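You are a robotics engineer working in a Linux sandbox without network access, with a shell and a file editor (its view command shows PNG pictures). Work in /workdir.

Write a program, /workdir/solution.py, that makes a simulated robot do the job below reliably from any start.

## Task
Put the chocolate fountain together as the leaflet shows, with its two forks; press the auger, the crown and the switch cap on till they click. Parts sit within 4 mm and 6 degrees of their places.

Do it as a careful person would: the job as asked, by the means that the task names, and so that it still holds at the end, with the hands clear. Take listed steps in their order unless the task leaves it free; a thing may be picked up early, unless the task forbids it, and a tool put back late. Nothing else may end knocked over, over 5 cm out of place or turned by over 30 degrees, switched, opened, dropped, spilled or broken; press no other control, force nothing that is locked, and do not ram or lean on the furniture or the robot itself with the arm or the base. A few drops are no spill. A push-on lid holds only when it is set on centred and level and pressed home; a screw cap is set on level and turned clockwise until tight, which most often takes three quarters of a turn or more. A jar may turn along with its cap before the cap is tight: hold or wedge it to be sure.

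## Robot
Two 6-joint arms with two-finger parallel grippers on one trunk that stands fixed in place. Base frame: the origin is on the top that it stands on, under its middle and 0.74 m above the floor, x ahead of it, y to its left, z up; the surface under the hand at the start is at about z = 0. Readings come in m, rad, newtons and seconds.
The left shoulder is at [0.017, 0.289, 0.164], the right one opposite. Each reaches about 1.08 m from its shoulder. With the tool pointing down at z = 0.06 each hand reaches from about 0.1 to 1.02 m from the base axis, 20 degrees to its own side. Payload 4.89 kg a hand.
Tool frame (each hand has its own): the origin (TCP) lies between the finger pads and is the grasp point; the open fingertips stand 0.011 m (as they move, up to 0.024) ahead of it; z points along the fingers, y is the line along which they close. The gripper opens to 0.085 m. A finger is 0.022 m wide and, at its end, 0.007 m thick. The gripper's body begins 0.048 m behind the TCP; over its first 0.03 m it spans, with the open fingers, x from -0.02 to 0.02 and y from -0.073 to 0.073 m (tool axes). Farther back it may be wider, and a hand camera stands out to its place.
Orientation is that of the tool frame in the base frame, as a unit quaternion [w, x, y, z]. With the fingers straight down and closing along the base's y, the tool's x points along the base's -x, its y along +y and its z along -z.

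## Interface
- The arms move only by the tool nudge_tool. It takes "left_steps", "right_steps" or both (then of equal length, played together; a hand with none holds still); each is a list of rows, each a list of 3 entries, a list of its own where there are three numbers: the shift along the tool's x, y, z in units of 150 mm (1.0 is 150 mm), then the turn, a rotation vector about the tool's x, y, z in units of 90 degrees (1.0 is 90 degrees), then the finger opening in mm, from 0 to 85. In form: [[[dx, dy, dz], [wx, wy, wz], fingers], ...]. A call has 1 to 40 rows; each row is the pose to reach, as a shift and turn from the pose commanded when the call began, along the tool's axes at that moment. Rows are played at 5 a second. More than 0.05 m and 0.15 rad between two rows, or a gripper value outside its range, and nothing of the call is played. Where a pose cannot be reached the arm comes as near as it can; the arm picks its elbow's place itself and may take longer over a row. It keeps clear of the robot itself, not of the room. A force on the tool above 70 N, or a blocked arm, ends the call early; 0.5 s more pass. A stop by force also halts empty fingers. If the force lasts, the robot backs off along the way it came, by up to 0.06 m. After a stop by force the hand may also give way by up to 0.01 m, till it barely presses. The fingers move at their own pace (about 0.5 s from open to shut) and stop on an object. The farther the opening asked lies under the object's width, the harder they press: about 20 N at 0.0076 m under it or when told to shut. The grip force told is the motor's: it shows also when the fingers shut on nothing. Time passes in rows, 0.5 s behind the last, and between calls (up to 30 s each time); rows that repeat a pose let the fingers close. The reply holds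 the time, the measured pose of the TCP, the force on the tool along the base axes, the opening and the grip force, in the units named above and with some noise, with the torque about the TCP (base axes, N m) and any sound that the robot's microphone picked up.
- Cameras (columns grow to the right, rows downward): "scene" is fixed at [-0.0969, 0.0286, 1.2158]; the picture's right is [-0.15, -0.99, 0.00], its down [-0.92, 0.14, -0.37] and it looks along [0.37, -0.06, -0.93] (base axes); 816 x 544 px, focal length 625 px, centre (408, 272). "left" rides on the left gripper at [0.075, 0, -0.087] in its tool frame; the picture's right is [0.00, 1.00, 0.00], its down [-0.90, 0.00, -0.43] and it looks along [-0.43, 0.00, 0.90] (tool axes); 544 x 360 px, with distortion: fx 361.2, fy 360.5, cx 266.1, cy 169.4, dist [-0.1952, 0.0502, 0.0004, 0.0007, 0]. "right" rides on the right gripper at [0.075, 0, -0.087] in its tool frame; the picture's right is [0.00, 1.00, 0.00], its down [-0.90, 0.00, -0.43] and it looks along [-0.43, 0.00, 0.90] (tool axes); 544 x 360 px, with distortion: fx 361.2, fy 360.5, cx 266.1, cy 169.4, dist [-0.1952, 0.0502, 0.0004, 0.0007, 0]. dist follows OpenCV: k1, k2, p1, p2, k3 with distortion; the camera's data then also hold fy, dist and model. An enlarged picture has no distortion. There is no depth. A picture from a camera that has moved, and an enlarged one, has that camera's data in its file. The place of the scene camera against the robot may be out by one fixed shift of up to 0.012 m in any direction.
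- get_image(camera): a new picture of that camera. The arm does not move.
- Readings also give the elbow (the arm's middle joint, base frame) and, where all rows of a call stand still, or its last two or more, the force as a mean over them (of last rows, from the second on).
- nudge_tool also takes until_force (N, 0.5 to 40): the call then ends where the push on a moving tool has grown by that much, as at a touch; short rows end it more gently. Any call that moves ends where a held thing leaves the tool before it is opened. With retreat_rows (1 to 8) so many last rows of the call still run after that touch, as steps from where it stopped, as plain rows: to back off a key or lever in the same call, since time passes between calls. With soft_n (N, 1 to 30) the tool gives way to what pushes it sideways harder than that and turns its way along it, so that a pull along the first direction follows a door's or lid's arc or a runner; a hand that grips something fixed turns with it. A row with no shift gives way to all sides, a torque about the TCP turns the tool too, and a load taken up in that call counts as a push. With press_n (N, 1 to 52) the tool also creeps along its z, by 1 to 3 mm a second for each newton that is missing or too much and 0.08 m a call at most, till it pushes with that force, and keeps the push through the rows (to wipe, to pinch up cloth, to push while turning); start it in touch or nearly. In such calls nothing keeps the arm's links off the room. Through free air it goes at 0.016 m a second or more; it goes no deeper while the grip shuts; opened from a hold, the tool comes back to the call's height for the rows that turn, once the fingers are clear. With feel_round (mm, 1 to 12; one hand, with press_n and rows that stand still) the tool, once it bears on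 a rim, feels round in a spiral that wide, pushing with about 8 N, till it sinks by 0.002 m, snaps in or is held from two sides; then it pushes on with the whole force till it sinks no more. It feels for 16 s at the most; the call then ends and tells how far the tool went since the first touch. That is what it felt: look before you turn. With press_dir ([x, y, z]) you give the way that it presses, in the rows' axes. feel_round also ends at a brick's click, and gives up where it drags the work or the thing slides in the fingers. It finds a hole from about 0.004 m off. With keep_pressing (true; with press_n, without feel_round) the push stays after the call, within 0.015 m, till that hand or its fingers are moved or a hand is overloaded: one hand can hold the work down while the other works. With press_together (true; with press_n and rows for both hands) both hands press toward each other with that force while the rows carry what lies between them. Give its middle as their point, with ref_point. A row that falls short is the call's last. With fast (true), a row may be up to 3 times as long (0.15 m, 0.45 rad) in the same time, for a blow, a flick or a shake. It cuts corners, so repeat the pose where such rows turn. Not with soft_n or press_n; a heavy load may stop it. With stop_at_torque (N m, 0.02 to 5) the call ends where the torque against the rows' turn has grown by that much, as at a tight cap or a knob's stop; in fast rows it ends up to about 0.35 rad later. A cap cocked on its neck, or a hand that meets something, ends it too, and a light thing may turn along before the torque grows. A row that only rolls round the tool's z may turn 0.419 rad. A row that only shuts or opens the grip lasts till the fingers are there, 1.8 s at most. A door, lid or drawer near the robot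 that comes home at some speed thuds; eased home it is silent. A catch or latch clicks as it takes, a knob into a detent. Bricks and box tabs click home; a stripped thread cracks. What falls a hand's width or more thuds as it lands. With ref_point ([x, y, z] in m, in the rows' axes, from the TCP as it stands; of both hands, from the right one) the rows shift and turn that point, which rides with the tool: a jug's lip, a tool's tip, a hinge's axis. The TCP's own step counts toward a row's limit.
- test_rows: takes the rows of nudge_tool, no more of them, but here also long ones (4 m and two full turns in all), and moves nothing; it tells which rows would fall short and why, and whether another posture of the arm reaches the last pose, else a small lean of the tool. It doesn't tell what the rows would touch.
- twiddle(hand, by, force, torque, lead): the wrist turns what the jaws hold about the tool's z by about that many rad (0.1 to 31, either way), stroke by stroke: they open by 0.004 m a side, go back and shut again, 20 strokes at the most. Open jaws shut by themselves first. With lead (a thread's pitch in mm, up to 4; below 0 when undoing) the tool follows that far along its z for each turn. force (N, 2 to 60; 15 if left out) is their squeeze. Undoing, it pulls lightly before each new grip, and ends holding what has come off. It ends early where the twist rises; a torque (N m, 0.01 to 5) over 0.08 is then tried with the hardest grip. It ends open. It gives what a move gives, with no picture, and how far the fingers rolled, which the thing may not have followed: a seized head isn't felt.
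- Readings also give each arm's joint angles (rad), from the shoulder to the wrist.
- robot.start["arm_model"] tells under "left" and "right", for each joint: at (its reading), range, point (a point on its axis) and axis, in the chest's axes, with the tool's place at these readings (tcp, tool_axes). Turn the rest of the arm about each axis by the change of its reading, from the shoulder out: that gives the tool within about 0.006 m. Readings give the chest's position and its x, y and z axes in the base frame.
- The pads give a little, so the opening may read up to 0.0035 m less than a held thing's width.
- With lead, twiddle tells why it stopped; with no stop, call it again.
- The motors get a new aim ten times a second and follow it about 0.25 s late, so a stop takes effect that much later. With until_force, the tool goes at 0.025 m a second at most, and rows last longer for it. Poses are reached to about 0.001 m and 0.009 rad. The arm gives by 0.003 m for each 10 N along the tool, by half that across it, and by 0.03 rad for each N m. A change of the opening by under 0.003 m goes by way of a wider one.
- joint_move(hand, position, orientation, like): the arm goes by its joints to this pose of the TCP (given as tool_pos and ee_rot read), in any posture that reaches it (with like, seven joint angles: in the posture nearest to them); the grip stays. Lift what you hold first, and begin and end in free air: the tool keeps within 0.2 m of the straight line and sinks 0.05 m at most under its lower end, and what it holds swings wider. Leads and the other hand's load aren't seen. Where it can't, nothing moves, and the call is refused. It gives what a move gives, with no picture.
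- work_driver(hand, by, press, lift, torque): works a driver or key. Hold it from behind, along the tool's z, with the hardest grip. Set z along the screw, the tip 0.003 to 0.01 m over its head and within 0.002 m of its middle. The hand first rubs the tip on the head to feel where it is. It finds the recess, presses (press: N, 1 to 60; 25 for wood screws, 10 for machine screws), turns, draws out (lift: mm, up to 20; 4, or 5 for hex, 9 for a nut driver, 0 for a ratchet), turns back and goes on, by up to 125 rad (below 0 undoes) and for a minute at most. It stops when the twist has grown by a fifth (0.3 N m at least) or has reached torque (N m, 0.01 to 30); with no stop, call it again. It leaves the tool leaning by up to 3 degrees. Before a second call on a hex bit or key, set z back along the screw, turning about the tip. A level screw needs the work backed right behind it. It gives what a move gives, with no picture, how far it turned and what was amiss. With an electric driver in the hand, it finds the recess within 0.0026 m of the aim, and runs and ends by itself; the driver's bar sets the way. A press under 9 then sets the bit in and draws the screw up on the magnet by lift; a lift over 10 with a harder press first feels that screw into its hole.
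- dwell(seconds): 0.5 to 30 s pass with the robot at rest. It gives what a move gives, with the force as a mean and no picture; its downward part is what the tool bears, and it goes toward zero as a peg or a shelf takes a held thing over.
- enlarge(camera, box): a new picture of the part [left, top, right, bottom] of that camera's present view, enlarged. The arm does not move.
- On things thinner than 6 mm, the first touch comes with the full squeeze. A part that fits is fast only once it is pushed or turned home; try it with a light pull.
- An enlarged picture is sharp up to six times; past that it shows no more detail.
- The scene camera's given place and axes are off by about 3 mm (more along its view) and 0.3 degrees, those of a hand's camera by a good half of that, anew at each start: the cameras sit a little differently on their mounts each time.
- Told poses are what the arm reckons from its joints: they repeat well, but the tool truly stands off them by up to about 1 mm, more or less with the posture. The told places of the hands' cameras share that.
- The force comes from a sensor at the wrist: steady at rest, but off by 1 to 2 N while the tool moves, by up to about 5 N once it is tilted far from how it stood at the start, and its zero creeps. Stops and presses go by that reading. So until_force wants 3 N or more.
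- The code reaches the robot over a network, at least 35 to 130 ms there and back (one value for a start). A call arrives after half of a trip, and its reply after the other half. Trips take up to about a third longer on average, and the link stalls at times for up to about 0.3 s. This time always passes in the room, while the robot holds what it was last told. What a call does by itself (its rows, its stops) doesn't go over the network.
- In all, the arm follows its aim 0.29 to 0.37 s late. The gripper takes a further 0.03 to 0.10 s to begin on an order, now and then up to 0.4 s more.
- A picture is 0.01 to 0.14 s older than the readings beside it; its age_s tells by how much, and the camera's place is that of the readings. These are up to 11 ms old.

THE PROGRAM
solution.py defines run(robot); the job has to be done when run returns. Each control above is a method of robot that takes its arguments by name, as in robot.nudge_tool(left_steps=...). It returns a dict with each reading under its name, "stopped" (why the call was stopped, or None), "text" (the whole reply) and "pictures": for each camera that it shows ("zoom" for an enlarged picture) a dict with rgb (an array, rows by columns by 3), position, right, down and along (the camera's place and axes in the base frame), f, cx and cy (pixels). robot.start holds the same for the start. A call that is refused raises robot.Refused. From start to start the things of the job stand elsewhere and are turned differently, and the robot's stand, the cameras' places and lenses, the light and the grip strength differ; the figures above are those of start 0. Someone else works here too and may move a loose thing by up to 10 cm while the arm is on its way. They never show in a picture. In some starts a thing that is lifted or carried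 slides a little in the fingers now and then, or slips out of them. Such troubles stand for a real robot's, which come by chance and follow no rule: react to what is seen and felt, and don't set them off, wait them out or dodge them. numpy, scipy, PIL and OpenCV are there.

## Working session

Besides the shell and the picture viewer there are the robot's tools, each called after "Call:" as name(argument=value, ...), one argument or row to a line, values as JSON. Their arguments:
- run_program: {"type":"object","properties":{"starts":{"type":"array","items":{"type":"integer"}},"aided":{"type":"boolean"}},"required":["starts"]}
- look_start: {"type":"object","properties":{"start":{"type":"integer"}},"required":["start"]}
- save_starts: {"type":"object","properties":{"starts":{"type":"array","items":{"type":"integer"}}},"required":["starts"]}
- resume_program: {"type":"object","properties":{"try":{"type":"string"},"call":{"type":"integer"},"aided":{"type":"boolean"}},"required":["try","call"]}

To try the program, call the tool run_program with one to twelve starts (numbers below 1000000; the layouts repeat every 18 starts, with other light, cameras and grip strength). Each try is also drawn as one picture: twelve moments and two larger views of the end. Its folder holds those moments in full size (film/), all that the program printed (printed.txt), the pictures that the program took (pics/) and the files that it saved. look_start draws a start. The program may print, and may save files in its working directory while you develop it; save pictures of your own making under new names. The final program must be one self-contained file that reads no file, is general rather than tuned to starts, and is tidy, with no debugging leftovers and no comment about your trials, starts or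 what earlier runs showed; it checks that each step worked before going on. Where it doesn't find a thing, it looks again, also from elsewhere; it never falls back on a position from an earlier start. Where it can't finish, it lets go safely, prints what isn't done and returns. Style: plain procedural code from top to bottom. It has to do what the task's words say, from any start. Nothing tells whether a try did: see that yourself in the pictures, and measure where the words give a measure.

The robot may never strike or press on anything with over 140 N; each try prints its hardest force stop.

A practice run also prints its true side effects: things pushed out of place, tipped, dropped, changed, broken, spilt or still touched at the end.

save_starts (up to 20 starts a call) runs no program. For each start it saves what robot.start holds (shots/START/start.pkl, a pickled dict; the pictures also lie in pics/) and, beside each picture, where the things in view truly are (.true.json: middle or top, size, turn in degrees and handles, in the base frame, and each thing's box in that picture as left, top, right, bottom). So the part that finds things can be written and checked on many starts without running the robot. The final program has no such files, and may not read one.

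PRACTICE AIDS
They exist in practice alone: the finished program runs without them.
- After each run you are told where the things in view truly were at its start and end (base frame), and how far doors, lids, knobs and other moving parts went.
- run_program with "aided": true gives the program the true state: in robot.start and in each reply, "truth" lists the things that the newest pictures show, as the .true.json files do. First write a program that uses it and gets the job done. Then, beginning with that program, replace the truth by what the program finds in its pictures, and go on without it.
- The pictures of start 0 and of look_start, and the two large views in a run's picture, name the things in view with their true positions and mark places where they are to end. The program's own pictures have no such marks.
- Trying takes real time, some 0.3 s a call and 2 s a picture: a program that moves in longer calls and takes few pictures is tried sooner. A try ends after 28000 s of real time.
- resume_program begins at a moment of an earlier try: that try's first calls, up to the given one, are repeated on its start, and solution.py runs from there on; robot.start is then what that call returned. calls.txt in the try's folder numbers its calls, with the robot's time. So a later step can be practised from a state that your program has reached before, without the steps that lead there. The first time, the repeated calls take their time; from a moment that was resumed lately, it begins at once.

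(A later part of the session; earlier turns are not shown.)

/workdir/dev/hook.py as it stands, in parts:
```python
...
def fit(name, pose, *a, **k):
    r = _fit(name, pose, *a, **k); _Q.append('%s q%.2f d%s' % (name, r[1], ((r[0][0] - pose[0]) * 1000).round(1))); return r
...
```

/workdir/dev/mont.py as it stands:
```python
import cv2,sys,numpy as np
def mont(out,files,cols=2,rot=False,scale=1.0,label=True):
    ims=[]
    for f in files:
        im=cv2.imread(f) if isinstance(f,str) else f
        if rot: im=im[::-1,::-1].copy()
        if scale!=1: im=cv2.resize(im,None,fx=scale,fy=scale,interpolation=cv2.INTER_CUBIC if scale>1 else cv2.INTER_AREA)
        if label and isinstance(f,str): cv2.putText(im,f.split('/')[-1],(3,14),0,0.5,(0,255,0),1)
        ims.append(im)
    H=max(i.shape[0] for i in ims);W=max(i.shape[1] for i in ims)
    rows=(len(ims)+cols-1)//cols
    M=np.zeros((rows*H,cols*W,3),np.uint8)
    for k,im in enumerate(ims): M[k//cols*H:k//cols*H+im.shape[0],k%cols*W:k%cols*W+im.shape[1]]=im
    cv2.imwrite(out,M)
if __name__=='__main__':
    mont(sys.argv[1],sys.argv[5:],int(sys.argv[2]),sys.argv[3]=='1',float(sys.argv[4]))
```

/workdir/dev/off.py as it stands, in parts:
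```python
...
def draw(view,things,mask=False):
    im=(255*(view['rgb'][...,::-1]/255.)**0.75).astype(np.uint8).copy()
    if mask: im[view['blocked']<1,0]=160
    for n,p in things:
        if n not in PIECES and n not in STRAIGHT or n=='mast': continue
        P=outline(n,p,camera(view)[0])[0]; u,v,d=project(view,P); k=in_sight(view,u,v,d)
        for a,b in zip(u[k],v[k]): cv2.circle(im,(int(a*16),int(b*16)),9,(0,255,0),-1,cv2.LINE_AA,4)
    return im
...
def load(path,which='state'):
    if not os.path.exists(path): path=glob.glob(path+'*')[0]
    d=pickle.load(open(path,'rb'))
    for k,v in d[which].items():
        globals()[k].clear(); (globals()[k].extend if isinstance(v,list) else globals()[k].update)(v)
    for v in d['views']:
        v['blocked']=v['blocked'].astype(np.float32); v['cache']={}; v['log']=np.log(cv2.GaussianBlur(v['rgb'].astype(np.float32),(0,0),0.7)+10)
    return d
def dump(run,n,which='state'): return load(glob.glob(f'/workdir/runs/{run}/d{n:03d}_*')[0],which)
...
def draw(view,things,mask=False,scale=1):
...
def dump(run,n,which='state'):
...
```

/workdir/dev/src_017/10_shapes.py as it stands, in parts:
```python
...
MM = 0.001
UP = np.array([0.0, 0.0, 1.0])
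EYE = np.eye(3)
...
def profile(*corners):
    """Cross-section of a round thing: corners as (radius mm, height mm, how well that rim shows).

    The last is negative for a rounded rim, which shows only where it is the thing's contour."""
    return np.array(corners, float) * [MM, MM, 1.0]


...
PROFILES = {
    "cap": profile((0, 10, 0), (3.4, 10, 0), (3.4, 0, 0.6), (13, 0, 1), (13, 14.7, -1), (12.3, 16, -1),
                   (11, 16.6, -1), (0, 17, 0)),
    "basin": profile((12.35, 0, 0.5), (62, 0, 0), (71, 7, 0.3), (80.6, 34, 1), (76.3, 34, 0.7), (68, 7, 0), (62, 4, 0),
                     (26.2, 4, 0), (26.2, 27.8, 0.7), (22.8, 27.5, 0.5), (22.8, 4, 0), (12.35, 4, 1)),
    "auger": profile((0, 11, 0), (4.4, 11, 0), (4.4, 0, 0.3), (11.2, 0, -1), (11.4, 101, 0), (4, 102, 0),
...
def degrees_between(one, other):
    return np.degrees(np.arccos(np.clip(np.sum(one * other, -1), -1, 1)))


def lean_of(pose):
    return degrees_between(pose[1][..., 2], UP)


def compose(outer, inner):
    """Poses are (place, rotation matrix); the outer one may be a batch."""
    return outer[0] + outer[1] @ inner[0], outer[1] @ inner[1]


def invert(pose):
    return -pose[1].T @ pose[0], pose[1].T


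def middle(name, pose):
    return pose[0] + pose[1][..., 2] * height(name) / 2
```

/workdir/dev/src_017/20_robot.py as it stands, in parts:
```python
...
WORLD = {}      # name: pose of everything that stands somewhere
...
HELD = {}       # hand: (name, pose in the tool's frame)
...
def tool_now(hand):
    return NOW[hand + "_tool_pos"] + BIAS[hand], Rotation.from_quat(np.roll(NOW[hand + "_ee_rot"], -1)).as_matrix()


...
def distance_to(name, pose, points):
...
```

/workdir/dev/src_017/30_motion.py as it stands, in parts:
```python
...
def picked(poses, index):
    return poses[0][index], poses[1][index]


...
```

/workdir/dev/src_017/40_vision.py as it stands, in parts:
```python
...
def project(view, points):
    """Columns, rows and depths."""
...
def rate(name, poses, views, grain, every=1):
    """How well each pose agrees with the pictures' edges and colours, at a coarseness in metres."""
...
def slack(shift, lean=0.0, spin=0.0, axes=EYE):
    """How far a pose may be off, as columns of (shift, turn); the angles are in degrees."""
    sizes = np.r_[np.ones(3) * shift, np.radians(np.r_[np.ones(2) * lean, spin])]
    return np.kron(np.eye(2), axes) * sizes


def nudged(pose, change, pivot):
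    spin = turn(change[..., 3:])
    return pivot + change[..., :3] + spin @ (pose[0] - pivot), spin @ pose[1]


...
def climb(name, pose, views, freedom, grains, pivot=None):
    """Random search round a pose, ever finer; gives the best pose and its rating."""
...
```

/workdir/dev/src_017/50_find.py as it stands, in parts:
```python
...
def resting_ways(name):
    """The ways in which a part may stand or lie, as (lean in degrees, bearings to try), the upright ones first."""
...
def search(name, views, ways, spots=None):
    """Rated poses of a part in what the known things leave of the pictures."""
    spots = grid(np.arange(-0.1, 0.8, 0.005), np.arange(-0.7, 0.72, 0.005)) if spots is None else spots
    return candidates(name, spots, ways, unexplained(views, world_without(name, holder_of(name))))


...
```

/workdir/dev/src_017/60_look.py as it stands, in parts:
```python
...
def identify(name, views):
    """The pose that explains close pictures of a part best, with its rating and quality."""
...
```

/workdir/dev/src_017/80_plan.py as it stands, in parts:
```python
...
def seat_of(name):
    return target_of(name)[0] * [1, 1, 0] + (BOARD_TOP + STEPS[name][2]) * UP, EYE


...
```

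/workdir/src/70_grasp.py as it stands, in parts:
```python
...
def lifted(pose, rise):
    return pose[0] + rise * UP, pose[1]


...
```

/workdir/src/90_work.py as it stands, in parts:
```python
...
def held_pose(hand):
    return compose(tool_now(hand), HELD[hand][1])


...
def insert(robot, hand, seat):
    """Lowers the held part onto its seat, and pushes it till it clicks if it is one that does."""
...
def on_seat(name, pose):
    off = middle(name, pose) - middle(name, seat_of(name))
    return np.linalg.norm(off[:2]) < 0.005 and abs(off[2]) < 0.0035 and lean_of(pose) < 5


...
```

View /workdir/tmp/a.png

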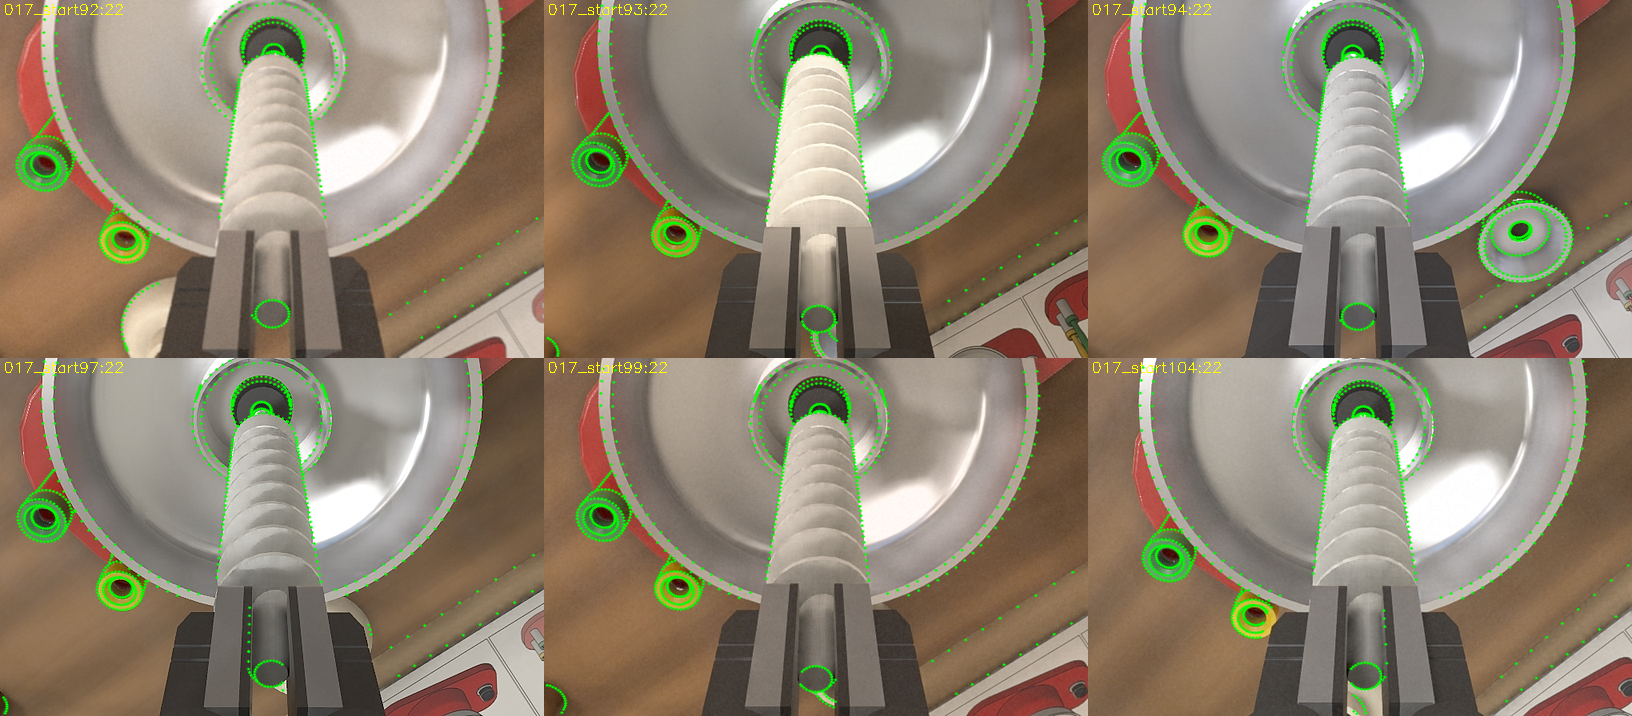

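```bash
cd /workdir && export OMP_NUM_THREADS=1 OPENBLAS_NUM_THREADS=1 && cat > dev/griptest.py <<'EOF'
import sys; sys.path.insert(0,'/workdir/dev')
exec(open('/workdir/dev/off.py').read())
import re,collections,os
if os.environ.get('PATCH'): exec(open(os.environ['PATCH']).read())
def cases(pattern,names):
    for log in sorted(glob.glob(f'/workdir/runs/{pattern}/log.txt')):
        L=open(log).read().split('\n'); run=log.split('/')[-2]
        for a,b in zip(L,L[1:]):
            m=re.search(r'check_grip #(\d+) True.*? tx\S+ (.*?) q',a)
            if m and 'seat_seen' in b and any(n in m.group(2) for n in names): yield run,int(m.group(1)),m.group(2)
def trial(run,n,rng):
    d=dump(run,n); v=d['views'][0]; h=v['hand']; name,grip=HELD[h]; out={}
    tool=tool_now(h); pose=held_pose(h)
    pose=fit(name,pose,[v],slack([0.4*MM,0.4*MM,0.5*MM],0.5),tool[0]+0.014*tool[1][:,2])[0]; grip=compose(invert(tool),pose)
    up=UP@tool[1]*[1,0,1]
    for kind,sl,sw in (('none',0,0),('slide',1,0),('swing',0,1),('both',1,1)):
        ch=np.r_[np.array([rng.normal()*0.6*MM,0,0])+sl*up*rng.uniform(3,10)*MM,0,np.radians(rng.normal()*0.4+sw*rng.choice([-1,1])*rng.uniform(2,7)),0]
        HELD[h]=name,nudged(grip,ch,np.array([0,0,0.014]))
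        ok=check_grip(h,v); e=(held_pose(h)[0]-pose[0])*1000
        out[kind]=(np.hypot(*e[:2]),abs(e[2]),degrees_between(HELD[h][1][1][:,2],grip[1][:,2]),ok)
    return out
if __name__=='__main__':
    R=collections.defaultdict(lambda: collections.defaultdict(list)); rng=np.random.default_rng(0)
    for run,n,name in cases(sys.argv[1],sys.argv[2:] or ['']):
        for k,v in trial(run,n,rng).items(): R[name.split()[-1]][k].append(v)
    for n,rs in R.items():
        line='%-6s n%d'%(n,len(rs['none']))
        for k,r in rs.items():
            r=np.array(r); line+=' | %s xy%.1f/%.1f z%.1f a%.1f bad%.2f'%(k,np.median(r[:,0]),np.percentile(r[:,0],90),np.percentile(r[:,1],90),np.percentile(r[:,2],90),((r[:,0]>2.5)|(r[:,1]>3)|(r[:,3]==0)).mean())
        print(line,flush=True)
EOF
cat > tmp/p1.py <<'EOF'
PROFILES["fork"]=profile((0, 0, 0), (1.5, 0, 0), (1.5, 41, 0), (4.2, 42, -3), (4.4, 60, 0), (6, 80, 0), (6, 116, -2),
                    (5.5, 118, -2), (4.3, 119.2, -2), (0, 119.4, 0))
def check_grip(hand, view, standing=False):
    name, tool, pose = HELD[hand][0], tool_now(hand), held_pose(hand)
    pinch = pose[0] + pose[1][:, 2] * ((tool[0] + 0.014 * tool[1][:, 2] - pose[0]) @ pose[1][:, 2])
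    near = slack([MM, MM, 0.1 * MM] if standing else [0.4 * MM, 0.4 * MM, 1.5 * MM], 0.5)
    fits = [fit(name, pose, [view], near, pinch)]
    for aside, down, swing in ((0.5, 6, 0.5), (0.5, 0.5, 5), (0.7, 6, 5), (9, 9, 18)):
        wide = slack(np.array([aside, aside, down]) * MM) + slack(0, [0.3, swing], 0, tool[1])
        found = climb(name, pose, [view], wide, [3 * MM, 2 * MM, MM, 0.5 * MM], pinch)[0]
        fits.append(fit(name, found, [view], slack([0.5*MM, 0.5 * MM, 0.5*MM], [0.3, 0.7], 0, tool[1]), pinch))
    best = max(quality for _, quality in fits)
    if best > 0.27:
        HELD[hand] = name, compose(invert(tool), next(pose for pose, quality in fits if quality > best - 0.06))
    return best > 0.27 or best == 0
EOF
(python3 dev/griptest.py '01[67]_start*' auger fork cap crown > tmp/g0.txt &) ; PATCH=tmp/p1.py python3 dev/griptest.py '01[67]_start*' auger fork cap crown; cat tmp/g0.txt
```

```text
cap    n24 | none xy0.2/0.7 z1.1 a0.6 bad0.00 | slide xy0.4/0.8 z1.2 a0.6 bad0.00 | swing xy0.8/1.3 z1.0 a5.2 bad0.08 | both xy0.7/1.9 z1.9 a6.5 bad0.08
auger  n24 | none xy0.2/0.6 z1.2 a0.2 bad0.00 | slide xy1.7/2.6 z10.1 a1.2 bad0.79 | swing xy0.1/0.2 z0.4 a0.1 bad0.04 | both xy2.1/3.1 z9.8 a2.5 bad1.00
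crown  n23 | none xy0.2/0.5 z0.6 a0.4 bad0.00 | slide xy0.3/0.7 z0.9 a0.4 bad0.00 | swing xy0.3/0.7 z0.7 a1.8 bad0.00 | both xy0.8/1.5 z1.2 a3.1 bad0.00
fork   n47 | none xy0.5/1.0 z1.3 a0.5 bad0.00 | slide xy0.5/1.0 z2.5 a0.7 bad0.11 | swing xy0.6/7.7 z9.5 a4.3 bad0.23 | both xy0.7/6.8 z9.0 a3.9 bad0.28
cap    n24 | none xy0.2/0.7 z1.1 a0.6 bad0.00 | slide xy0.5/1.0 z4.1 a20.1 bad0.33 | swing xy0.8/1.3 z1.1 a5.0 bad0.00 | both xy0.5/1.1 z6.8 a20.1 bad0.29
auger  n24 | none xy0.2/0.6 z1.2 a0.2 bad0.00 | slide xy1.8/2.6 z10.3 a1.2 bad0.83 | swing xy0.7/7.6 z2.0 a3.7 bad0.29 | both xy2.5/3.4 z10.6 a3.7 bad0.96
crown  n23 | none xy0.2/0.5 z0.6 a0.4 bad0.00 | slide xy0.5/1.3 z2.6 a5.6 bad0.09 | swing xy0.4/2.4 z1.2 a4.8 bad0.13 | both xy0.4/1.5 z1.2 a5.7 bad0.04
fork   n47 | none xy0.5/1.1 z1.3 a0.5 bad0.00 | slide xy0.5/6.8 z7.0 a5.7 bad0.62 | swing xy0.7/9.2 z1.3 a5.0 bad0.32 | both xy0.4/6.2 z6.1 a4.6 bad0.62
```

```bash
cd /workdir && export OMP_NUM_THREADS=1 OPENBLAS_NUM_THREADS=1 && cat > tmp/q6.py <<'EOF'
import sys; sys.path.insert(0,'/workdir/dev')
exec(open('/workdir/dev/griptest.py').read().split("if __name__")[0])
for run,n,name in list(cases('017_start*',[sys.argv[1]]))[:6]:
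    d=dump(run,n); v=d['views'][0]; h=v['hand']; tool=tool_now(h); pose=held_pose(h); pinch=tool[0]+0.014*tool[1][:,2]
    print(run,n,'slide q',' '.join('%.2f'%fit(name,lifted(pose,z*MM),[v],slack([0.5*MM,0.5*MM,0.5*MM],0.5),pinch)[1] for z in range(-10,11,2)), ' rate',' '.join('%.2f'%rate(name,picked(lifted(pose,z*MM),None),[v],MM)[0] for z in range(-10,11,2)))
    P=[nudged(pose,np.r_[0,0,0,np.radians(a)*tool[1][:,1]],pinch) for a in range(-8,9,2)]
    print(run,n,'swing q',' '.join('%.2f'%fit(name,p,[v],slack([0.5*MM,0.5*MM,0.5*MM],0.5),pinch)[1] for p in P), ' rate',' '.join('%.2f'%rate(name,picked(p,None),[v],MM)[0] for p in P))
im=draw(v,{name:pose},mask=True,scale=2); im2=draw(v,{name:lifted(pose,0.007)},mask=True,scale=2)
cv2.imwrite('tmp/a.png',np.hstack([im[:,300:800],im2[:,300:800]]))
EOF
PATCH=tmp/p1.py python3 tmp/q6.py fork;  PATCH=tmp/p1.py python3 tmp/q6.py auger
```

```text
017_start102 83 slide q 0.30 0.28 0.50 0.50 0.63 0.62 0.55 0.52 0.44 0.38 0.42  rate 0.10 0.05 -0.02 0.03 0.14 0.37 0.27 0.21 0.15 0.10 0.17
017_start102 83 swing q 0.44 0.50 0.50 0.62 0.62 0.57 0.42 0.44 0.46  rate 0.25 0.27 0.31 0.32 0.37 0.12 0.15 0.08 0.02
017_start102 90 slide q 0.39 0.29 0.31 0.58 0.68 0.68 0.57 0.55 0.55 0.41 0.46  rate 0.05 0.01 -0.04 0.07 0.19 0.47 0.37 0.34 0.23 0.14 0.15
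017_start102 90 swing q 0.56 0.54 0.55 0.67 0.68 0.70 0.47 0.49 0.54  rate 0.19 0.26 0.31 0.41 0.47 0.18 0.13 -0.00 0.08
017_start103 84 slide q 0.36 0.34 0.54 0.54 0.68 0.68 0.66 0.53 0.52 0.54 0.40  rate 0.12 0.08 0.05 0.11 0.24 0.55 0.33 0.26 0.19 0.17 0.22
017_start103 84 swing q 0.35 0.37 0.54 0.65 0.68 0.65 0.42 0.44 0.44  rate 0.23 0.24 0.29 0.38 0.55 0.21 0.16 0.10 0.02
017_start103 91 slide q 0.38 0.67 0.59 0.58 0.52 0.66 0.66 0.47 0.46 0.49 0.35  rate 0.12 0.16 0.12 0.24 0.42 0.53 0.29 0.22 0.18 0.16 0.19
017_start103 91 swing q 0.35 0.41 0.42 0.60 0.66 0.65 0.43 0.47 0.48  rate 0.23 0.22 0.26 0.34 0.53 0.33 0.20 0.17 0.08
017_start103 100 slide q 0.41 0.39 0.37 0.64 0.76 0.74 0.74 0.63 0.64 0.54 0.51  rate 0.08 0.01 0.02 0.12 0.31 0.52 0.44 0.35 0.28 0.24 0.21
017_start103 100 swing q 0.55 0.65 0.61 0.75 0.74 0.71 0.46 0.53 0.51  rate 0.22 0.22 0.32 0.46 0.52 0.21 0.14 0.09 0.07
017_start104 64 slide q 0.43 0.35 0.63 0.59 0.70 0.68 0.64 0.57 0.56 0.39 0.42  rate 0.11 0.07 0.04 0.10 0.32 0.49 0.37 0.32 0.22 0.20 0.22
017_start104 64 swing q 0.41 0.45 0.54 0.69 0.68 0.63 0.50 0.47 0.38  rate 0.27 0.30 0.35 0.39 0.49 0.20 0.19 0.12 0.05
017_start102 34 slide q 0.45 0.54 0.55 0.49 0.71 0.73 0.72 0.48 0.59 0.42 0.49  rate 0.17 0.20 0.23 0.18 0.21 0.40 0.25 0.28 0.26 0.34 0.39
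017_start102 34 swing q 0.49 0.46 0.53 0.53 0.73 0.58 0.55 0.51 0.39  rate -0.00 0.06 0.21 0.36 0.40 0.29 0.28 0.28 0.12
017_start103 42 slide q 0.47 0.58 0.60 0.61 0.80 0.81 0.80 0.59 0.61 0.46 0.59  rate 0.16 0.26 0.29 0.23 0.27 0.41 0.28 0.26 0.33 0.32 0.34
017_start103 42 swing q 0.43 0.46 0.57 0.59 0.81 0.58 0.57 0.52 0.38  rate 0.10 0.14 0.26 0.34 0.41 0.32 0.37 0.26 0.14
017_start104 22 slide q 0.46 0.63 0.62 0.55 0.78 0.79 0.76 0.54 0.60 0.54 0.49  rate 0.19 0.24 0.24 0.20 0.23 0.44 0.33 0.26 0.32 0.43 0.31
017_start104 22 swing q 0.49 0.48 0.52 0.63 0.79 0.66 0.53 0.52 0.40  rate 0.15 0.20 0.29 0.37 0.44 0.35 0.38 0.31 0.16
017_start105 27 slide q 0.57 0.58 0.60 0.59 0.75 0.75 0.74 0.48 0.51 0.51 0.59  rate 0.20 0.28 0.21 0.17 0.22 0.42 0.27 0.25 0.31 0.32 0.33
017_start105 27 swing q 0.49 0.51 0.56 0.63 0.75 0.58 0.46 0.48 0.36  rate 0.20 0.22 0.31 0.38 0.42 0.31 0.33 0.28 0.14
017_start107 22 slide q 0.45 0.61 0.62 0.57 0.78 0.79 0.79 0.56 0.56 0.49 0.45  rate 0.20 0.27 0.25 0.23 0.28 0.48 0.35 0.28 0.37 0.33 0.33
017_start107 22 swing q 0.37 0.41 0.48 0.55 0.79 0.63 0.55 0.54 0.35  rate 0.06 0.19 0.32 0.37 0.48 0.38 0.40 0.35 0.18
017_start92 22 slide q 0.44 0.56 0.55 0.52 0.72 0.73 0.71 0.44 0.50 0.45 0.52  rate 0.18 0.27 0.28 0.24 0.21 0.37 0.28 0.29 0.29 0.30 0.39
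017_start92 22 swing q 0.47 0.44 0.56 0.60 0.73 0.54 0.49 0.46 0.35  rate 0.13 0.17 0.25 0.33 0.37 0.26 0.30 0.24 0.10
```

View /workdir/tmp/a.png

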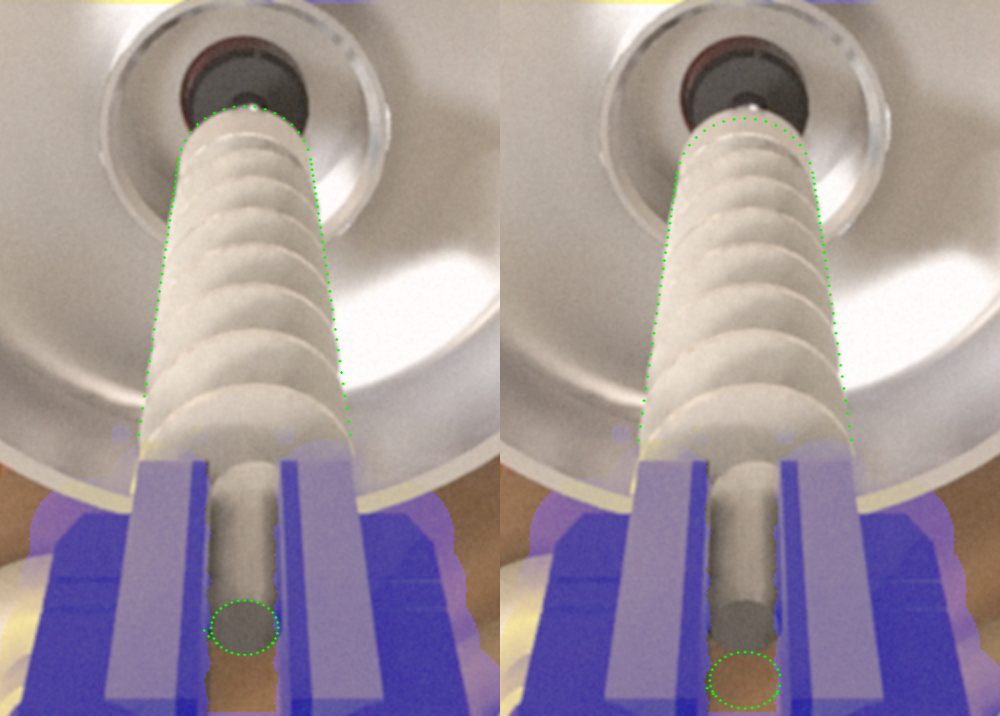

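```bash
cd /workdir && export OMP_NUM_THREADS=1 OPENBLAS_NUM_THREADS=1 && cat > tmp/p1.py <<'EOF'
PROFILES["fork"]=profile((0, 0, 0), (1.5, 0, 0), (1.5, 41, 0), (4.2, 42, -float(os.environ.get('NW',3))), (4.4, 60, 0), (6, 80, 0), (6, 116, -2),
                    (5.5, 118, -2), (4.3, 119.2, -2), (0, 119.4, 0))
def check_grip(hand, view, standing=False):
    name, tool, pose = HELD[hand][0], tool_now(hand), held_pose(hand)
    pinch = pose[0] + pose[1][:, 2] * ((tool[0] + 0.014 * tool[1][:, 2] - pose[0]) @ pose[1][:, 2])
    near = slack([MM, MM, 0.1 * MM] if standing else [0.5 * MM, 0.5 * MM, 1.5 * MM]) + slack(0, [0.5, 0.8], 0, tool[1])
    starts = [(nudged(pose, np.r_[-sink * MM * UP, np.radians(swing) * tool[1][:, 1]], pinch),
               0.03 * bool(sink or swing) + 0.003 * abs(sink) + 0.006 * abs(swing))
              for sink in ([0] if standing else range(-6, 13, 3)) for swing in np.linspace(-7.5, 7.5, 7)]
    if not standing:
        wide = slack([9 * MM, 0.3 * MM, 9 * MM], [0.3, 18], 0, tool[1])
        starts.append((climb(name, pose, [view], wide, [4.5 * MM, 3 * MM, MM, 0.5 * MM], pinch)[0], 0.12))
    fits = [(*fit(name, start, [view], near, pinch), doubt) for start, doubt in starts]
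    pose, quality, _ = max(fits, key=lambda entry: entry[1] - entry[2])
    if quality > 0.27:
        HELD[hand] = name, compose(invert(tool), pose)
    return quality > 0.27 or quality == 0
EOF
(PATCH=tmp/p1.py python3 dev/griptest.py '017_start*' basin tower tier > tmp/g0.txt &) ; time PATCH=tmp/p1.py python3 dev/griptest.py '01[67]_start*' auger fork cap crown; cat tmp/g0.txt
```

```text
cap    n24 | none xy0.3/0.9 z1.1 a1.0 bad0.00 | slide xy0.3/0.7 z1.3 a2.6 bad0.00 | swing xy0.6/1.0 z1.1 a4.7 bad0.00 | both xy0.4/0.9 z1.4 a4.2 bad0.00
auger  n24 | none xy0.2/0.5 z1.1 a0.2 bad0.00 | slide xy0.1/0.4 z0.9 a0.1 bad0.00 | swing xy0.2/0.4 z0.9 a0.2 bad0.00 | both xy0.2/0.6 z1.6 a0.3 bad0.00
crown  n23 | none xy0.1/0.4 z0.5 a0.3 bad0.00 | slide xy0.2/0.6 z0.8 a0.4 bad0.00 | swing xy0.2/0.5 z0.5 a0.6 bad0.00 | both xy0.3/0.7 z0.7 a0.6 bad0.00
fork   n47 | none xy0.4/0.8 z1.2 a0.5 bad0.02 | slide xy0.4/2.8 z4.4 a1.5 bad0.13 | swing xy0.9/2.6 z1.0 a1.6 bad0.15 | both xy1.2/6.2 z6.2 a3.2 bad0.17
basin  n12 | none xy0.0/0.0 z0.1 a0.2 bad0.00 | slide xy0.0/0.1 z0.1 a0.3 bad0.00 | swing xy0.1/0.1 z0.3 a0.7 bad0.00 | both xy0.0/0.1 z0.2 a0.5 bad0.00
tower  n11 | none xy0.2/0.5 z0.8 a0.4 bad0.00 | slide xy0.1/0.2 z0.4 a0.3 bad0.00 | swing xy0.2/0.5 z0.6 a0.7 bad0.00 | both xy0.2/0.6 z0.8 a0.7 bad0.00
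tier   n34 | none xy0.0/0.0 z0.2 a0.1 bad0.00 | slide xy0.1/0.1 z0.9 a0.2 bad0.00 | swing xy0.0/0.1 z0.2 a0.4 bad0.00 | both xy0.1/0.1 z0.7 a0.4 bad0.00
real	6m51.469s
user	6m3.794s
sys	0m1.216s
```

```bash
cd /workdir && export OMP_NUM_THREADS=1 OPENBLAS_NUM_THREADS=1 && cat > tmp/q7.py <<'EOF'
import sys; sys.path.insert(0,'/workdir/dev')
exec(open('/workdir/dev/griptest.py').read().split("if __name__")[0])
ims=[]
for run,n,name in list(cases('017_start*',['fork']))[:24:4]:
    d=dump(run,n); v=d['views'][0]; h=v['hand']; tool=tool_now(h); pose=held_pose(h); pinch=tool[0]+0.014*tool[1][:,2]
    pose,q=fit(name,pose,[v],slack([0.5*MM,0.5*MM,0.5*MM],0.5),pinch)
    im=draw(v,{name:pose},scale=3.4); u=int(project(v,pose[0])[0]*3.4)
    ims.append(im[130:,u-135:u+135])
cv2.imwrite('tmp/a.png',np.hstack(ims))
EOF
PATCH=tmp/p1.py python3 tmp/q7.py
```

```text
(no output)
```

View /workdir/tmp/a.png

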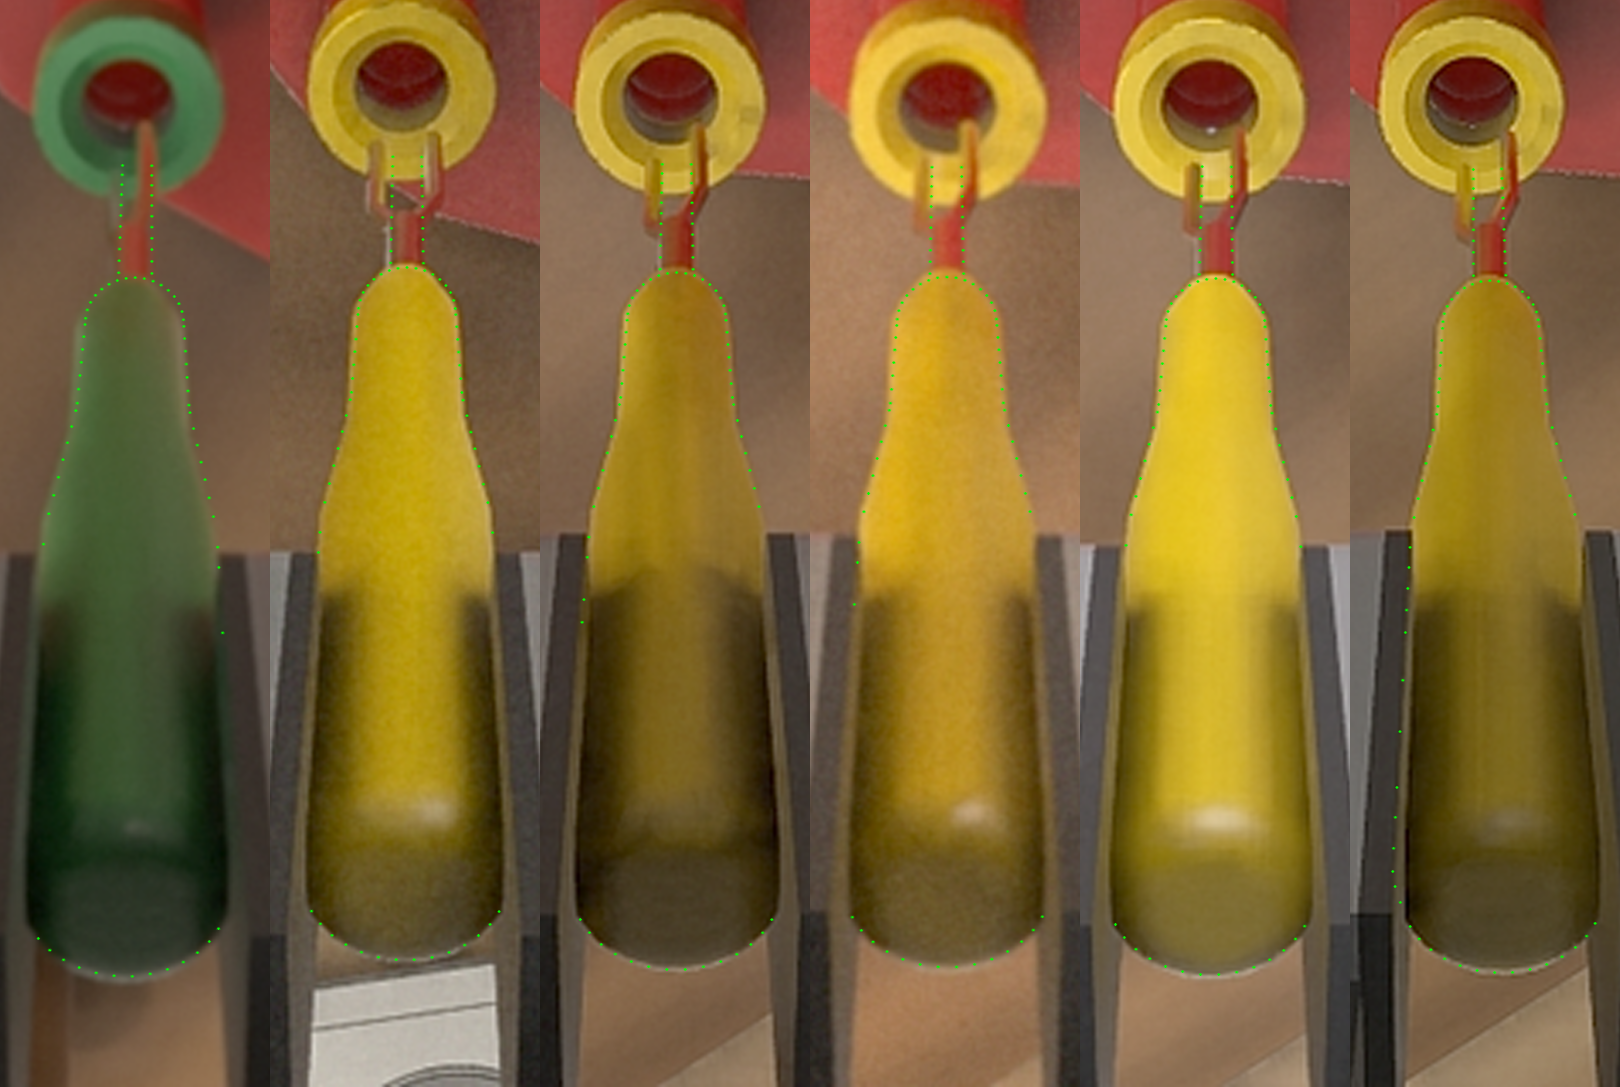

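```bash
cd /workdir && export OMP_NUM_THREADS=1 OPENBLAS_NUM_THREADS=1 && cat > tmp/q8.py <<'EOF'
import sys; sys.path.insert(0,'/workdir/dev')
exec(open('/workdir/dev/griptest.py').read().split("if __name__")[0])
C=[]
for run,n,name in list(cases('01[67]_start*',['fork']))[::2]:
    d=dump(run,n); C.append((name,d['views'][0],d['state']))
def mk(p): return profile((0,0,0),(1.5,22,0),(1.5,p[1]-0.5,0),(p[0],p[1],-4),(p[2],p[3],-4),(p[4],p[5],0),(p[6],p[7],0),(p[6],116,-2),(5.5,118,-2),(4.3,119.2,-2),(0,119.4,0))
def score(p):
    PROFILES['fork']=mk(p); s=[];dx=[]
    for name,v,st in C:
        for k in ('WORLD','HELD','NOW','MOUNT','BIAS'): globals()[k].clear(); globals()[k].update(st[k])
        h=v['hand']; tool=tool_now(h); pose=held_pose(h)
        f,q=fit(name,pose,[v],slack([0.5*MM,0.5*MM,0.3*MM],0.5),tool[0]+0.014*tool[1][:,2]); s.append(q); dx.append((f[0]-pose[0])@tool[1][:,0])
    return np.mean(s),np.mean(dx)*1000
p=np.array([3.0,39.5,4.2,45,4.4,60,6,80]); steps=np.array([.3,1,.15,1.5,.15,2,.1,2]); best=score(p); print(best)
for rep,scale in enumerate((1,1,.5)):
    for k in range(len(p)):
        for sg in (1,-1):
            moved=0
            while moved<4:
                t=p.copy(); t[k]+=sg*steps[k]*scale; s=score(t)
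                if s[0]>best[0]+0.001: best=s; p=t; moved+=1
                else: break
            if moved: break
    print(best,p,flush=True)
EOF
time python3 tmp/q8.py
```

```text
(np.float64(0.7240920276208618), np.float64(0.20803716948006812))
(np.float64(0.7330605439109288), np.float64(0.23119323369066708)) [ 3.   39.5   4.05 46.5   4.4  60.    5.9  80.  ]
(np.float64(0.7468128904900753), np.float64(-0.8301820062857211)) [ 3.3  37.5   4.05 45.    4.4  60.    5.9  80.  ]
(np.float64(0.7566741002933611), np.float64(-1.0101942029398532)) [ 3.3  37.    4.05 45.    4.4  60.    5.95 80.  ]
real	0m12.084s
user	0m12.006s
sys	0m0.072s
```

```bash
cd /workdir && export OMP_NUM_THREADS=1 OPENBLAS_NUM_THREADS=1 && python3 - <<'EOF'
s=open('tmp/p1.py').read()
s=s[s.index('def check_grip'):]
open('tmp/p1.py','w').write('''NW=float(os.environ.get('NW',4)); TW=float(os.environ.get('TW',2))
PROFILES["fork"]=profile((0, 0, 0), (1.5, 22, 0), (1.5, 39, 0), (3.1, 39.5, -NW), (4.05, 46, -NW), (4.4, 60, 0), (5.95, 80, 0), (5.95, 116, -TW),
                    (5.5, 118, -TW), (4.3, 119.2, -TW), (0, 119.4, 0))
'''+s)
EOF
export PATCH=tmp/p1.py; (NW=4 TW=2 python3 dev/griptest.py '01[67]_start*' fork > tmp/g0.txt &) ; NW=4 TW=3.5 python3 dev/griptest.py '01[67]_start*' fork; sleep 5; cat tmp/g0.txt
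```

```text
Traceback (most recent call last):
  File "/workdir/dev/griptest.py", line 25, in <module>
    for k,v in trial(run,n,rng).items(): R[name.split()[-1]][k].append(v)
               ~~~~~^^^^^^^^^^^
  File "/workdir/dev/griptest.py", line 19, in trial
    ok=check_grip(h,v); e=(held_pose(h)[0]-pose[0])*1000
  File "<string>", line 13, in check_grip
  File "/workdir/src/40_vision.py", line 329, in climb
    ratings = rate(name, nudged(pose, tries @ freedom.T, pivot), views, grain)
  File "/workdir/src/40_vision.py", line 296, in rate
    points, tangents, faces = posed_templates(name, picked(poses, batch), camera(view)[0], every)
                              ~~~~~~~~~~~~~~~^^^^^^^^^^^^^^^^^^^^^^^^^^^^^^^^^^^^^^^^^^^^^^^^^^^^
  File "/workdir/src/40_vision.py", line 274, in posed_templates
    edges, faces = (table[:, ::every][index] for table in templates(PIECES[name][0][0]))
                                                          ~~~~~~~~~^^^^^^^^^^^^^^^^^^^^
  File "/workdir/src/40_vision.py", line 259, in templates
    edges.append(evenly(found[:, :6], found[:, 6], 72))
                 ~~~~~~^^^^^^^^^^^^^^^^^^^^^^^^^^^^^^^
  File "/workdir/src/40_vision.py", line 238, in evenly
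    return rows[np.searchsorted(marks, (np.arange(count) + 0.5) / count * marks[-1])]
                                                                          ~~~~~^^^^
IndexError: index -1 is out of bounds for axis 0 with size 0
Traceback (most recent call last):
  File "/workdir/dev/griptest.py", line 25, in <module>
    for k,v in trial(run,n,rng).items(): R[name.split()[-1]][k].append(v)
               ~~~~~^^^^^^^^^^^
  File "/workdir/dev/griptest.py", line 19, in trial
    ok=check_grip(h,v); e=(held_pose(h)[0]-pose[0])*1000
  File "<string>", line 13, in check_grip
  File "/workdir/src/40_vision.py", line 329, in climb
    ratings = rate(name, nudged(pose, tries @ freedom.T, pivot), views, grain)
  File "/workdir/src/40_vision.py", line 296, in rate
    points, tangents, faces = posed_templates(name, picked(poses, batch), camera(view)[0], every)
                              ~~~~~~~~~~~~~~~^^^^^^^^^^^^^^^^^^^^^^^^^^^^^^^^^^^^^^^^^^^^^^^^^^^^
  File "/workdir/src/40_vision.py", line 274, in posed_templates
    edges, faces = (table[:, ::every][index] for table in templates(PIECES[name][0][0]))
                                                          ~~~~~~~~~^^^^^^^^^^^^^^^^^^^^
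  File "/workdir/src/40_vision.py", line 259, in templates
    edges.append(evenly(found[:, :6], found[:, 6], 72))
                 ~~~~~~^^^^^^^^^^^^^^^^^^^^^^^^^^^^^^^
  File "/workdir/src/40_vision.py", line 238, in evenly
    return rows[np.searchsorted(marks, (np.arange(count) + 0.5) / count * marks[-1])]
                                                                          ~~~~~^^^^
IndexError: index -1 is out of bounds for axis 0 with size 0
```

```bash
cd /workdir && export OMP_NUM_THREADS=1 OPENBLAS_NUM_THREADS=1 && sed -i 's/(5.95, 80, 0)/(5.95, 80, -0.3)/' tmp/p1.py; export PATCH=tmp/p1.py; (NW=4 TW=2 python3 dev/griptest.py '01[67]_start*' fork > tmp/g0.txt &) ; NW=4 TW=3.5 python3 dev/griptest.py '01[67]_start*' fork; sleep 8; cat tmp/g0.txt
```

```text
fork   n47 | none xy0.3/1.9 z1.2 a0.7 bad0.00 | slide xy0.5/1.5 z1.5 a1.1 bad0.04 | swing xy0.6/1.4 z0.9 a0.9 bad0.00 | both xy0.9/2.9 z3.2 a1.7 bad0.11
fork   n47 | none xy0.3/1.5 z1.3 a0.8 bad0.02 | slide xy0.5/2.0 z1.7 a1.5 bad0.09 | swing xy0.8/1.8 z0.9 a1.0 bad0.00 | both xy1.0/5.5 z8.3 a3.0 bad0.17
```

```bash
cd /workdir && export OMP_NUM_THREADS=1 OPENBLAS_NUM_THREADS=1 && export PATCH=tmp/p1.py; (NW=6 TW=6 python3 dev/griptest.py '01[67]_start*' fork > tmp/g0.txt &) ; NW=4 TW=6 python3 dev/griptest.py '01[67]_start*' fork; sleep 8; cat tmp/g0.txt; cat tmp/p1.py; diff -r src dev/src_017 | head -60
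```

```text
fork   n47 | none xy0.3/2.0 z1.2 a0.8 bad0.02 | slide xy0.5/1.8 z1.3 a1.1 bad0.00 | swing xy0.8/1.8 z1.0 a1.0 bad0.00 | both xy0.9/1.6 z1.6 a1.1 bad0.04
fork   n47 | none xy0.3/1.3 z1.3 a0.7 bad0.00 | slide xy0.5/1.7 z1.4 a1.1 bad0.02 | swing xy0.7/1.6 z0.9 a1.1 bad0.00 | both xy0.9/1.6 z1.7 a1.2 bad0.06
NW=float(os.environ.get('NW',4)); TW=float(os.environ.get('TW',2))
PROFILES["fork"]=profile((0, 0, 0), (1.5, 22, 0), (1.5, 39, 0), (3.1, 39.5, -NW), (4.05, 46, -NW), (4.4, 60, 0), (5.95, 80, -0.3), (5.95, 116, -TW),
                    (5.5, 118, -TW), (4.3, 119.2, -TW), (0, 119.4, 0))
def check_grip(hand, view, standing=False):
    name, tool, pose = HELD[hand][0], tool_now(hand), held_pose(hand)
    pinch = pose[0] + pose[1][:, 2] * ((tool[0] + 0.014 * tool[1][:, 2] - pose[0]) @ pose[1][:, 2])
    near = slack([MM, MM, 0.1 * MM] if standing else [0.5 * MM, 0.5 * MM, 1.5 * MM]) + slack(0, [0.5, 0.8], 0, tool[1])
    starts = [(nudged(pose, np.r_[-sink * MM * UP, np.radians(swing) * tool[1][:, 1]], pinch),
               0.03 * bool(sink or swing) + 0.003 * abs(sink) + 0.006 * abs(swing))
              for sink in ([0] if standing else range(-6, 13, 3)) for swing in np.linspace(-7.5, 7.5, 7)]
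    if not standing:
        wide = slack([9 * MM, 0.3 * MM, 9 * MM], [0.3, 18], 0, tool[1])
        starts.append((climb(name, pose, [view], wide, [4.5 * MM, 3 * MM, MM, 0.5 * MM], pinch)[0], 0.12))
    fits = [(*fit(name, start, [view], near, pinch), doubt) for start, doubt in starts]
    pose, quality, _ = max(fits, key=lambda entry: entry[1] - entry[2])
    if quality > 0.27:
        HELD[hand] = name, compose(invert(tool), pose)
    return quality > 0.27 or quality == 0
diff -r src/70_grasp.py dev/src_017/70_grasp.py
15d14
< NO_WAY = {hand: [] for hand in SIDE}    # places to which each hand has found no way
92,93c91
<             barred = sum(np.linalg.norm(poses[0][good] - place, axis=1) < 0.1 for place in NO_WAY[hand])
<             own_merits[good] = np.where(room > 0.018, space + posture - barred, -np.inf)
---
>             own_merits[good] = np.where(room > 0.018, space + posture, -np.inf)
diff -r src/90_work.py dev/src_017/90_work.py
74d73
<         NO_WAY[hand].append(tool[0])
240c239
<     off = middle(name, pose) - middle(name, seat_of(name))
---
>     off = pose[0] - seat_of(name)[0]
245c244
<     """Whether a picture shows a part on its seat, where it was let go; a fork may lean a little in its sleeve."""
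---
>     """Whether a picture shows a part on its seat, where it was let go."""
248,249d246
<     if "fork" in name:
<         pose = climb(name, pose, [view], slack([MM, MM, 0], 2), [2 * MM, MM, 0.5 * MM], pose[0])[0]
251c248
<     return quality > (0.55 if "fork" in name else 0.27) and on_seat(name, pose)
---
>     return quality > 0.3 and on_seat(name, pose)
313c310
<     for attempt in range(18):
---
>     for attempt in range(12):
```

```bash
cd /workdir && export OMP_NUM_THREADS=1 OPENBLAS_NUM_THREADS=1 && cat > tmp/q9.py <<'EOF'
import sys,os; sys.path.insert(0,'/workdir/dev')
exec(open('/workdir/dev/off.py').read())
if os.environ.get('PATCH'): exec(open(os.environ['PATCH']).read())
S=[];E=[];Z=[];T=[]
for run in sorted(glob.glob('/workdir/runs/017_*')):
    run=run.split('/')[-1]; V=dump(run,1)['views']; dump(run,4,'before')
    for n in ('green fork','yellow fork'):
        old=WORLD[n]; L=search(n,V,resting_ways(n)[0]); S.append('%.2f%s/%.2f'%(L[0][0],'' if np.linalg.norm(L[0][1][0]-old[0])<0.006 else '!',max([r for r,p in L if np.linalg.norm(p[0]-old[0])>0.02]+[0])))
print('survey',' '.join(sorted(S)))
for f in sorted(glob.glob('/workdir/runs/01[5679]_*/d*examine*fork*')):
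    d=load(f); n=d['args'][0]; old=WORLD[n]
    if not d['views']: continue
    p,r,q=identify(n,d['views']); seated=distance_to('base',WORLD['base'],p[0])<0.012
    (T if seated or lean_of(p)>20 else E).append('r%.2f q%.2f t%.1f%s'%(r,q,lean_of(p),' off%.1f'%(np.linalg.norm((middle(n,p)-middle(n,seat_of(n)))[:2])*1000) if seated else ''))
print('examine',', '.join(sorted(E)[:12]),'...',sorted(E)[len(E)//2], 'leans',np.percentile([float(e.split('t')[1]) for e in E],[0,10,50,90,100])); print('other',', '.join(T))
A=[]
for f in sorted(glob.glob('/workdir/runs/01[67]_*/d*seen_seated*fork*')):
    d=load(f); name=d['args'][1]; view=d['views'][0]
    for name,pose,out in ((name,(WORLD[name][0] * [1, 1, 0] + seat_of(name)[0] * UP, EYE),Z),('yellow fork',seat_of('yellow fork'),A))[:1+(name=='green fork')]:
        pose = climb(name, pose, [view], slack([MM, MM, 0], 2), [2 * MM, MM, 0.5 * MM],pose[0])[0]
        p,q=fit(name, pose, [view], slack([0.8 * MM, 0.8 * MM, 0.5 * MM], 1)); out.append('%.2f%s'%(q,'' if on_seat(name,p) else '!'))
print('seated',' '.join(sorted(Z))); print('absent',' '.join(sorted(A)[::-1][:8]))
EOF
(PATCH= python3 tmp/q9.py > tmp/g0.txt 2>&1 &); NW=5 TW=6 PATCH=tmp/p1.py python3 tmp/q9.py; sleep 10; echo OLD; cat tmp/g0.txt
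```

```text
survey 0.46/0.00 0.51/0.00 0.52/0.00 0.52/0.00 0.53/0.00 0.54/0.00 0.54/0.00 0.55/0.00 0.55/0.00 0.56/0.00 0.56/0.00 0.56/0.00 0.57/0.00 0.58/0.00 0.58/0.00 0.58/0.00 0.59/0.00 0.60/0.00 0.60/0.00 0.61/0.00 0.62/0.00 0.64/0.00 0.64/0.00 0.66/0.00
examine r0.44 q0.76 t1.4, r0.53 q0.72 t1.6, r0.57 q0.77 t2.0, r0.57 q0.77 t2.5, r0.58 q0.73 t1.3, r0.58 q0.76 t2.0, r0.58 q0.76 t2.4, r0.58 q0.81 t1.3, r0.59 q0.75 t2.0, r0.59 q0.76 t1.6, r0.59 q0.76 t1.7, r0.59 q0.81 t1.5 ... r0.63 q0.78 t1.9 leans [0.8 1.1 1.6 2.4 5.7]
other r0.65 q0.73 t90.4, r0.50 q0.74 t2.3 off1.3, r0.52 q0.82 t1.6 off1.5, r0.53 q0.74 t4.5 off0.5, r0.61 q0.80 t2.1 off1.9, r0.60 q0.76 t1.4 off1.4, r0.56 q0.70 t0.8 off3.0, r0.65 q0.81 t0.2 off0.8, r0.61 q0.78 t2.4 off1.7, r0.57 q0.85 t1.1 off1.5, r0.48 q0.66 t4.6 off6.4, r0.05 q0.27 t3.4 off1.7
seated 0.61 0.62 0.63 0.63 0.63 0.65 0.65 0.66 0.66 0.66 0.67 0.67 0.67! 0.68 0.68 0.68 0.68 0.69 0.69 0.69 0.70 0.70 0.70 0.70 0.71 0.71 0.71 0.72 0.72 0.72 0.72 0.73 0.73 0.73 0.73 0.74 0.75 0.75 0.76 0.76 0.77 0.78 0.79 0.79 0.81 0.82 0.83
absent 0.48 0.47 0.46 0.46 0.45 0.44 0.44 0.43
OLD
survey 0.41/0.00 0.46/0.00 0.48/0.00 0.48/0.00 0.48/0.00 0.49/0.00 0.49/0.00 0.49/0.00 0.50/0.00 0.50/0.00 0.50/0.00 0.51/0.00 0.52/0.00 0.52/0.00 0.53/0.00 0.53/0.00 0.54/0.00 0.54/0.00 0.54/0.00 0.54/0.00 0.54/0.00 0.57/0.00 0.59/0.00 0.62/0.00
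examine r0.41 q0.77 t1.2, r0.45 q0.75 t1.5, r0.46 q0.78 t1.4, r0.46 q0.81 t1.4, r0.47 q0.72 t1.4, r0.48 q0.78 t1.4, r0.49 q0.69 t1.4, r0.49 q0.75 t1.5, r0.50 q0.73 t1.2, r0.50 q0.75 t1.4, r0.50 q0.79 t1.3, r0.51 q0.75 t1.5 ... r0.55 q0.76 t1.6 leans [0.9  1.05 1.4  1.65 5.1 ]
other r0.71 q0.70 t90.0, r0.37 q0.73 t2.6 off1.2, r0.45 q0.83 t1.8 off1.3, r0.55 q0.82 t2.5 off1.9, r0.57 q0.76 t2.2 off1.8, r0.43 q0.76 t1.8 off1.2, r0.56 q0.77 t1.5 off1.5, r0.57 q0.71 t0.2 off0.9, r0.53 q0.77 t2.5 off1.6, r0.55 q0.83 t1.2 off1.5, r0.50 q0.59 t4.8 off6.4, r0.04 q0.21 t2.7 off2.1
seated 0.63 0.64 0.65 0.65 0.65 0.65 0.66 0.66 0.68 0.68 0.68 0.68 0.69 0.70 0.70 0.71 0.71 0.71 0.72 0.72 0.72 0.72 0.72 0.72 0.73 0.73 0.73 0.73 0.73 0.73 0.73 0.74 0.74 0.75 0.75 0.75 0.76 0.76 0.76 0.77 0.78 0.78 0.78 0.78 0.78 0.78 0.79
absent 0.39 0.37! 0.35 0.31 0.31 0.31 0.31 0.30
```

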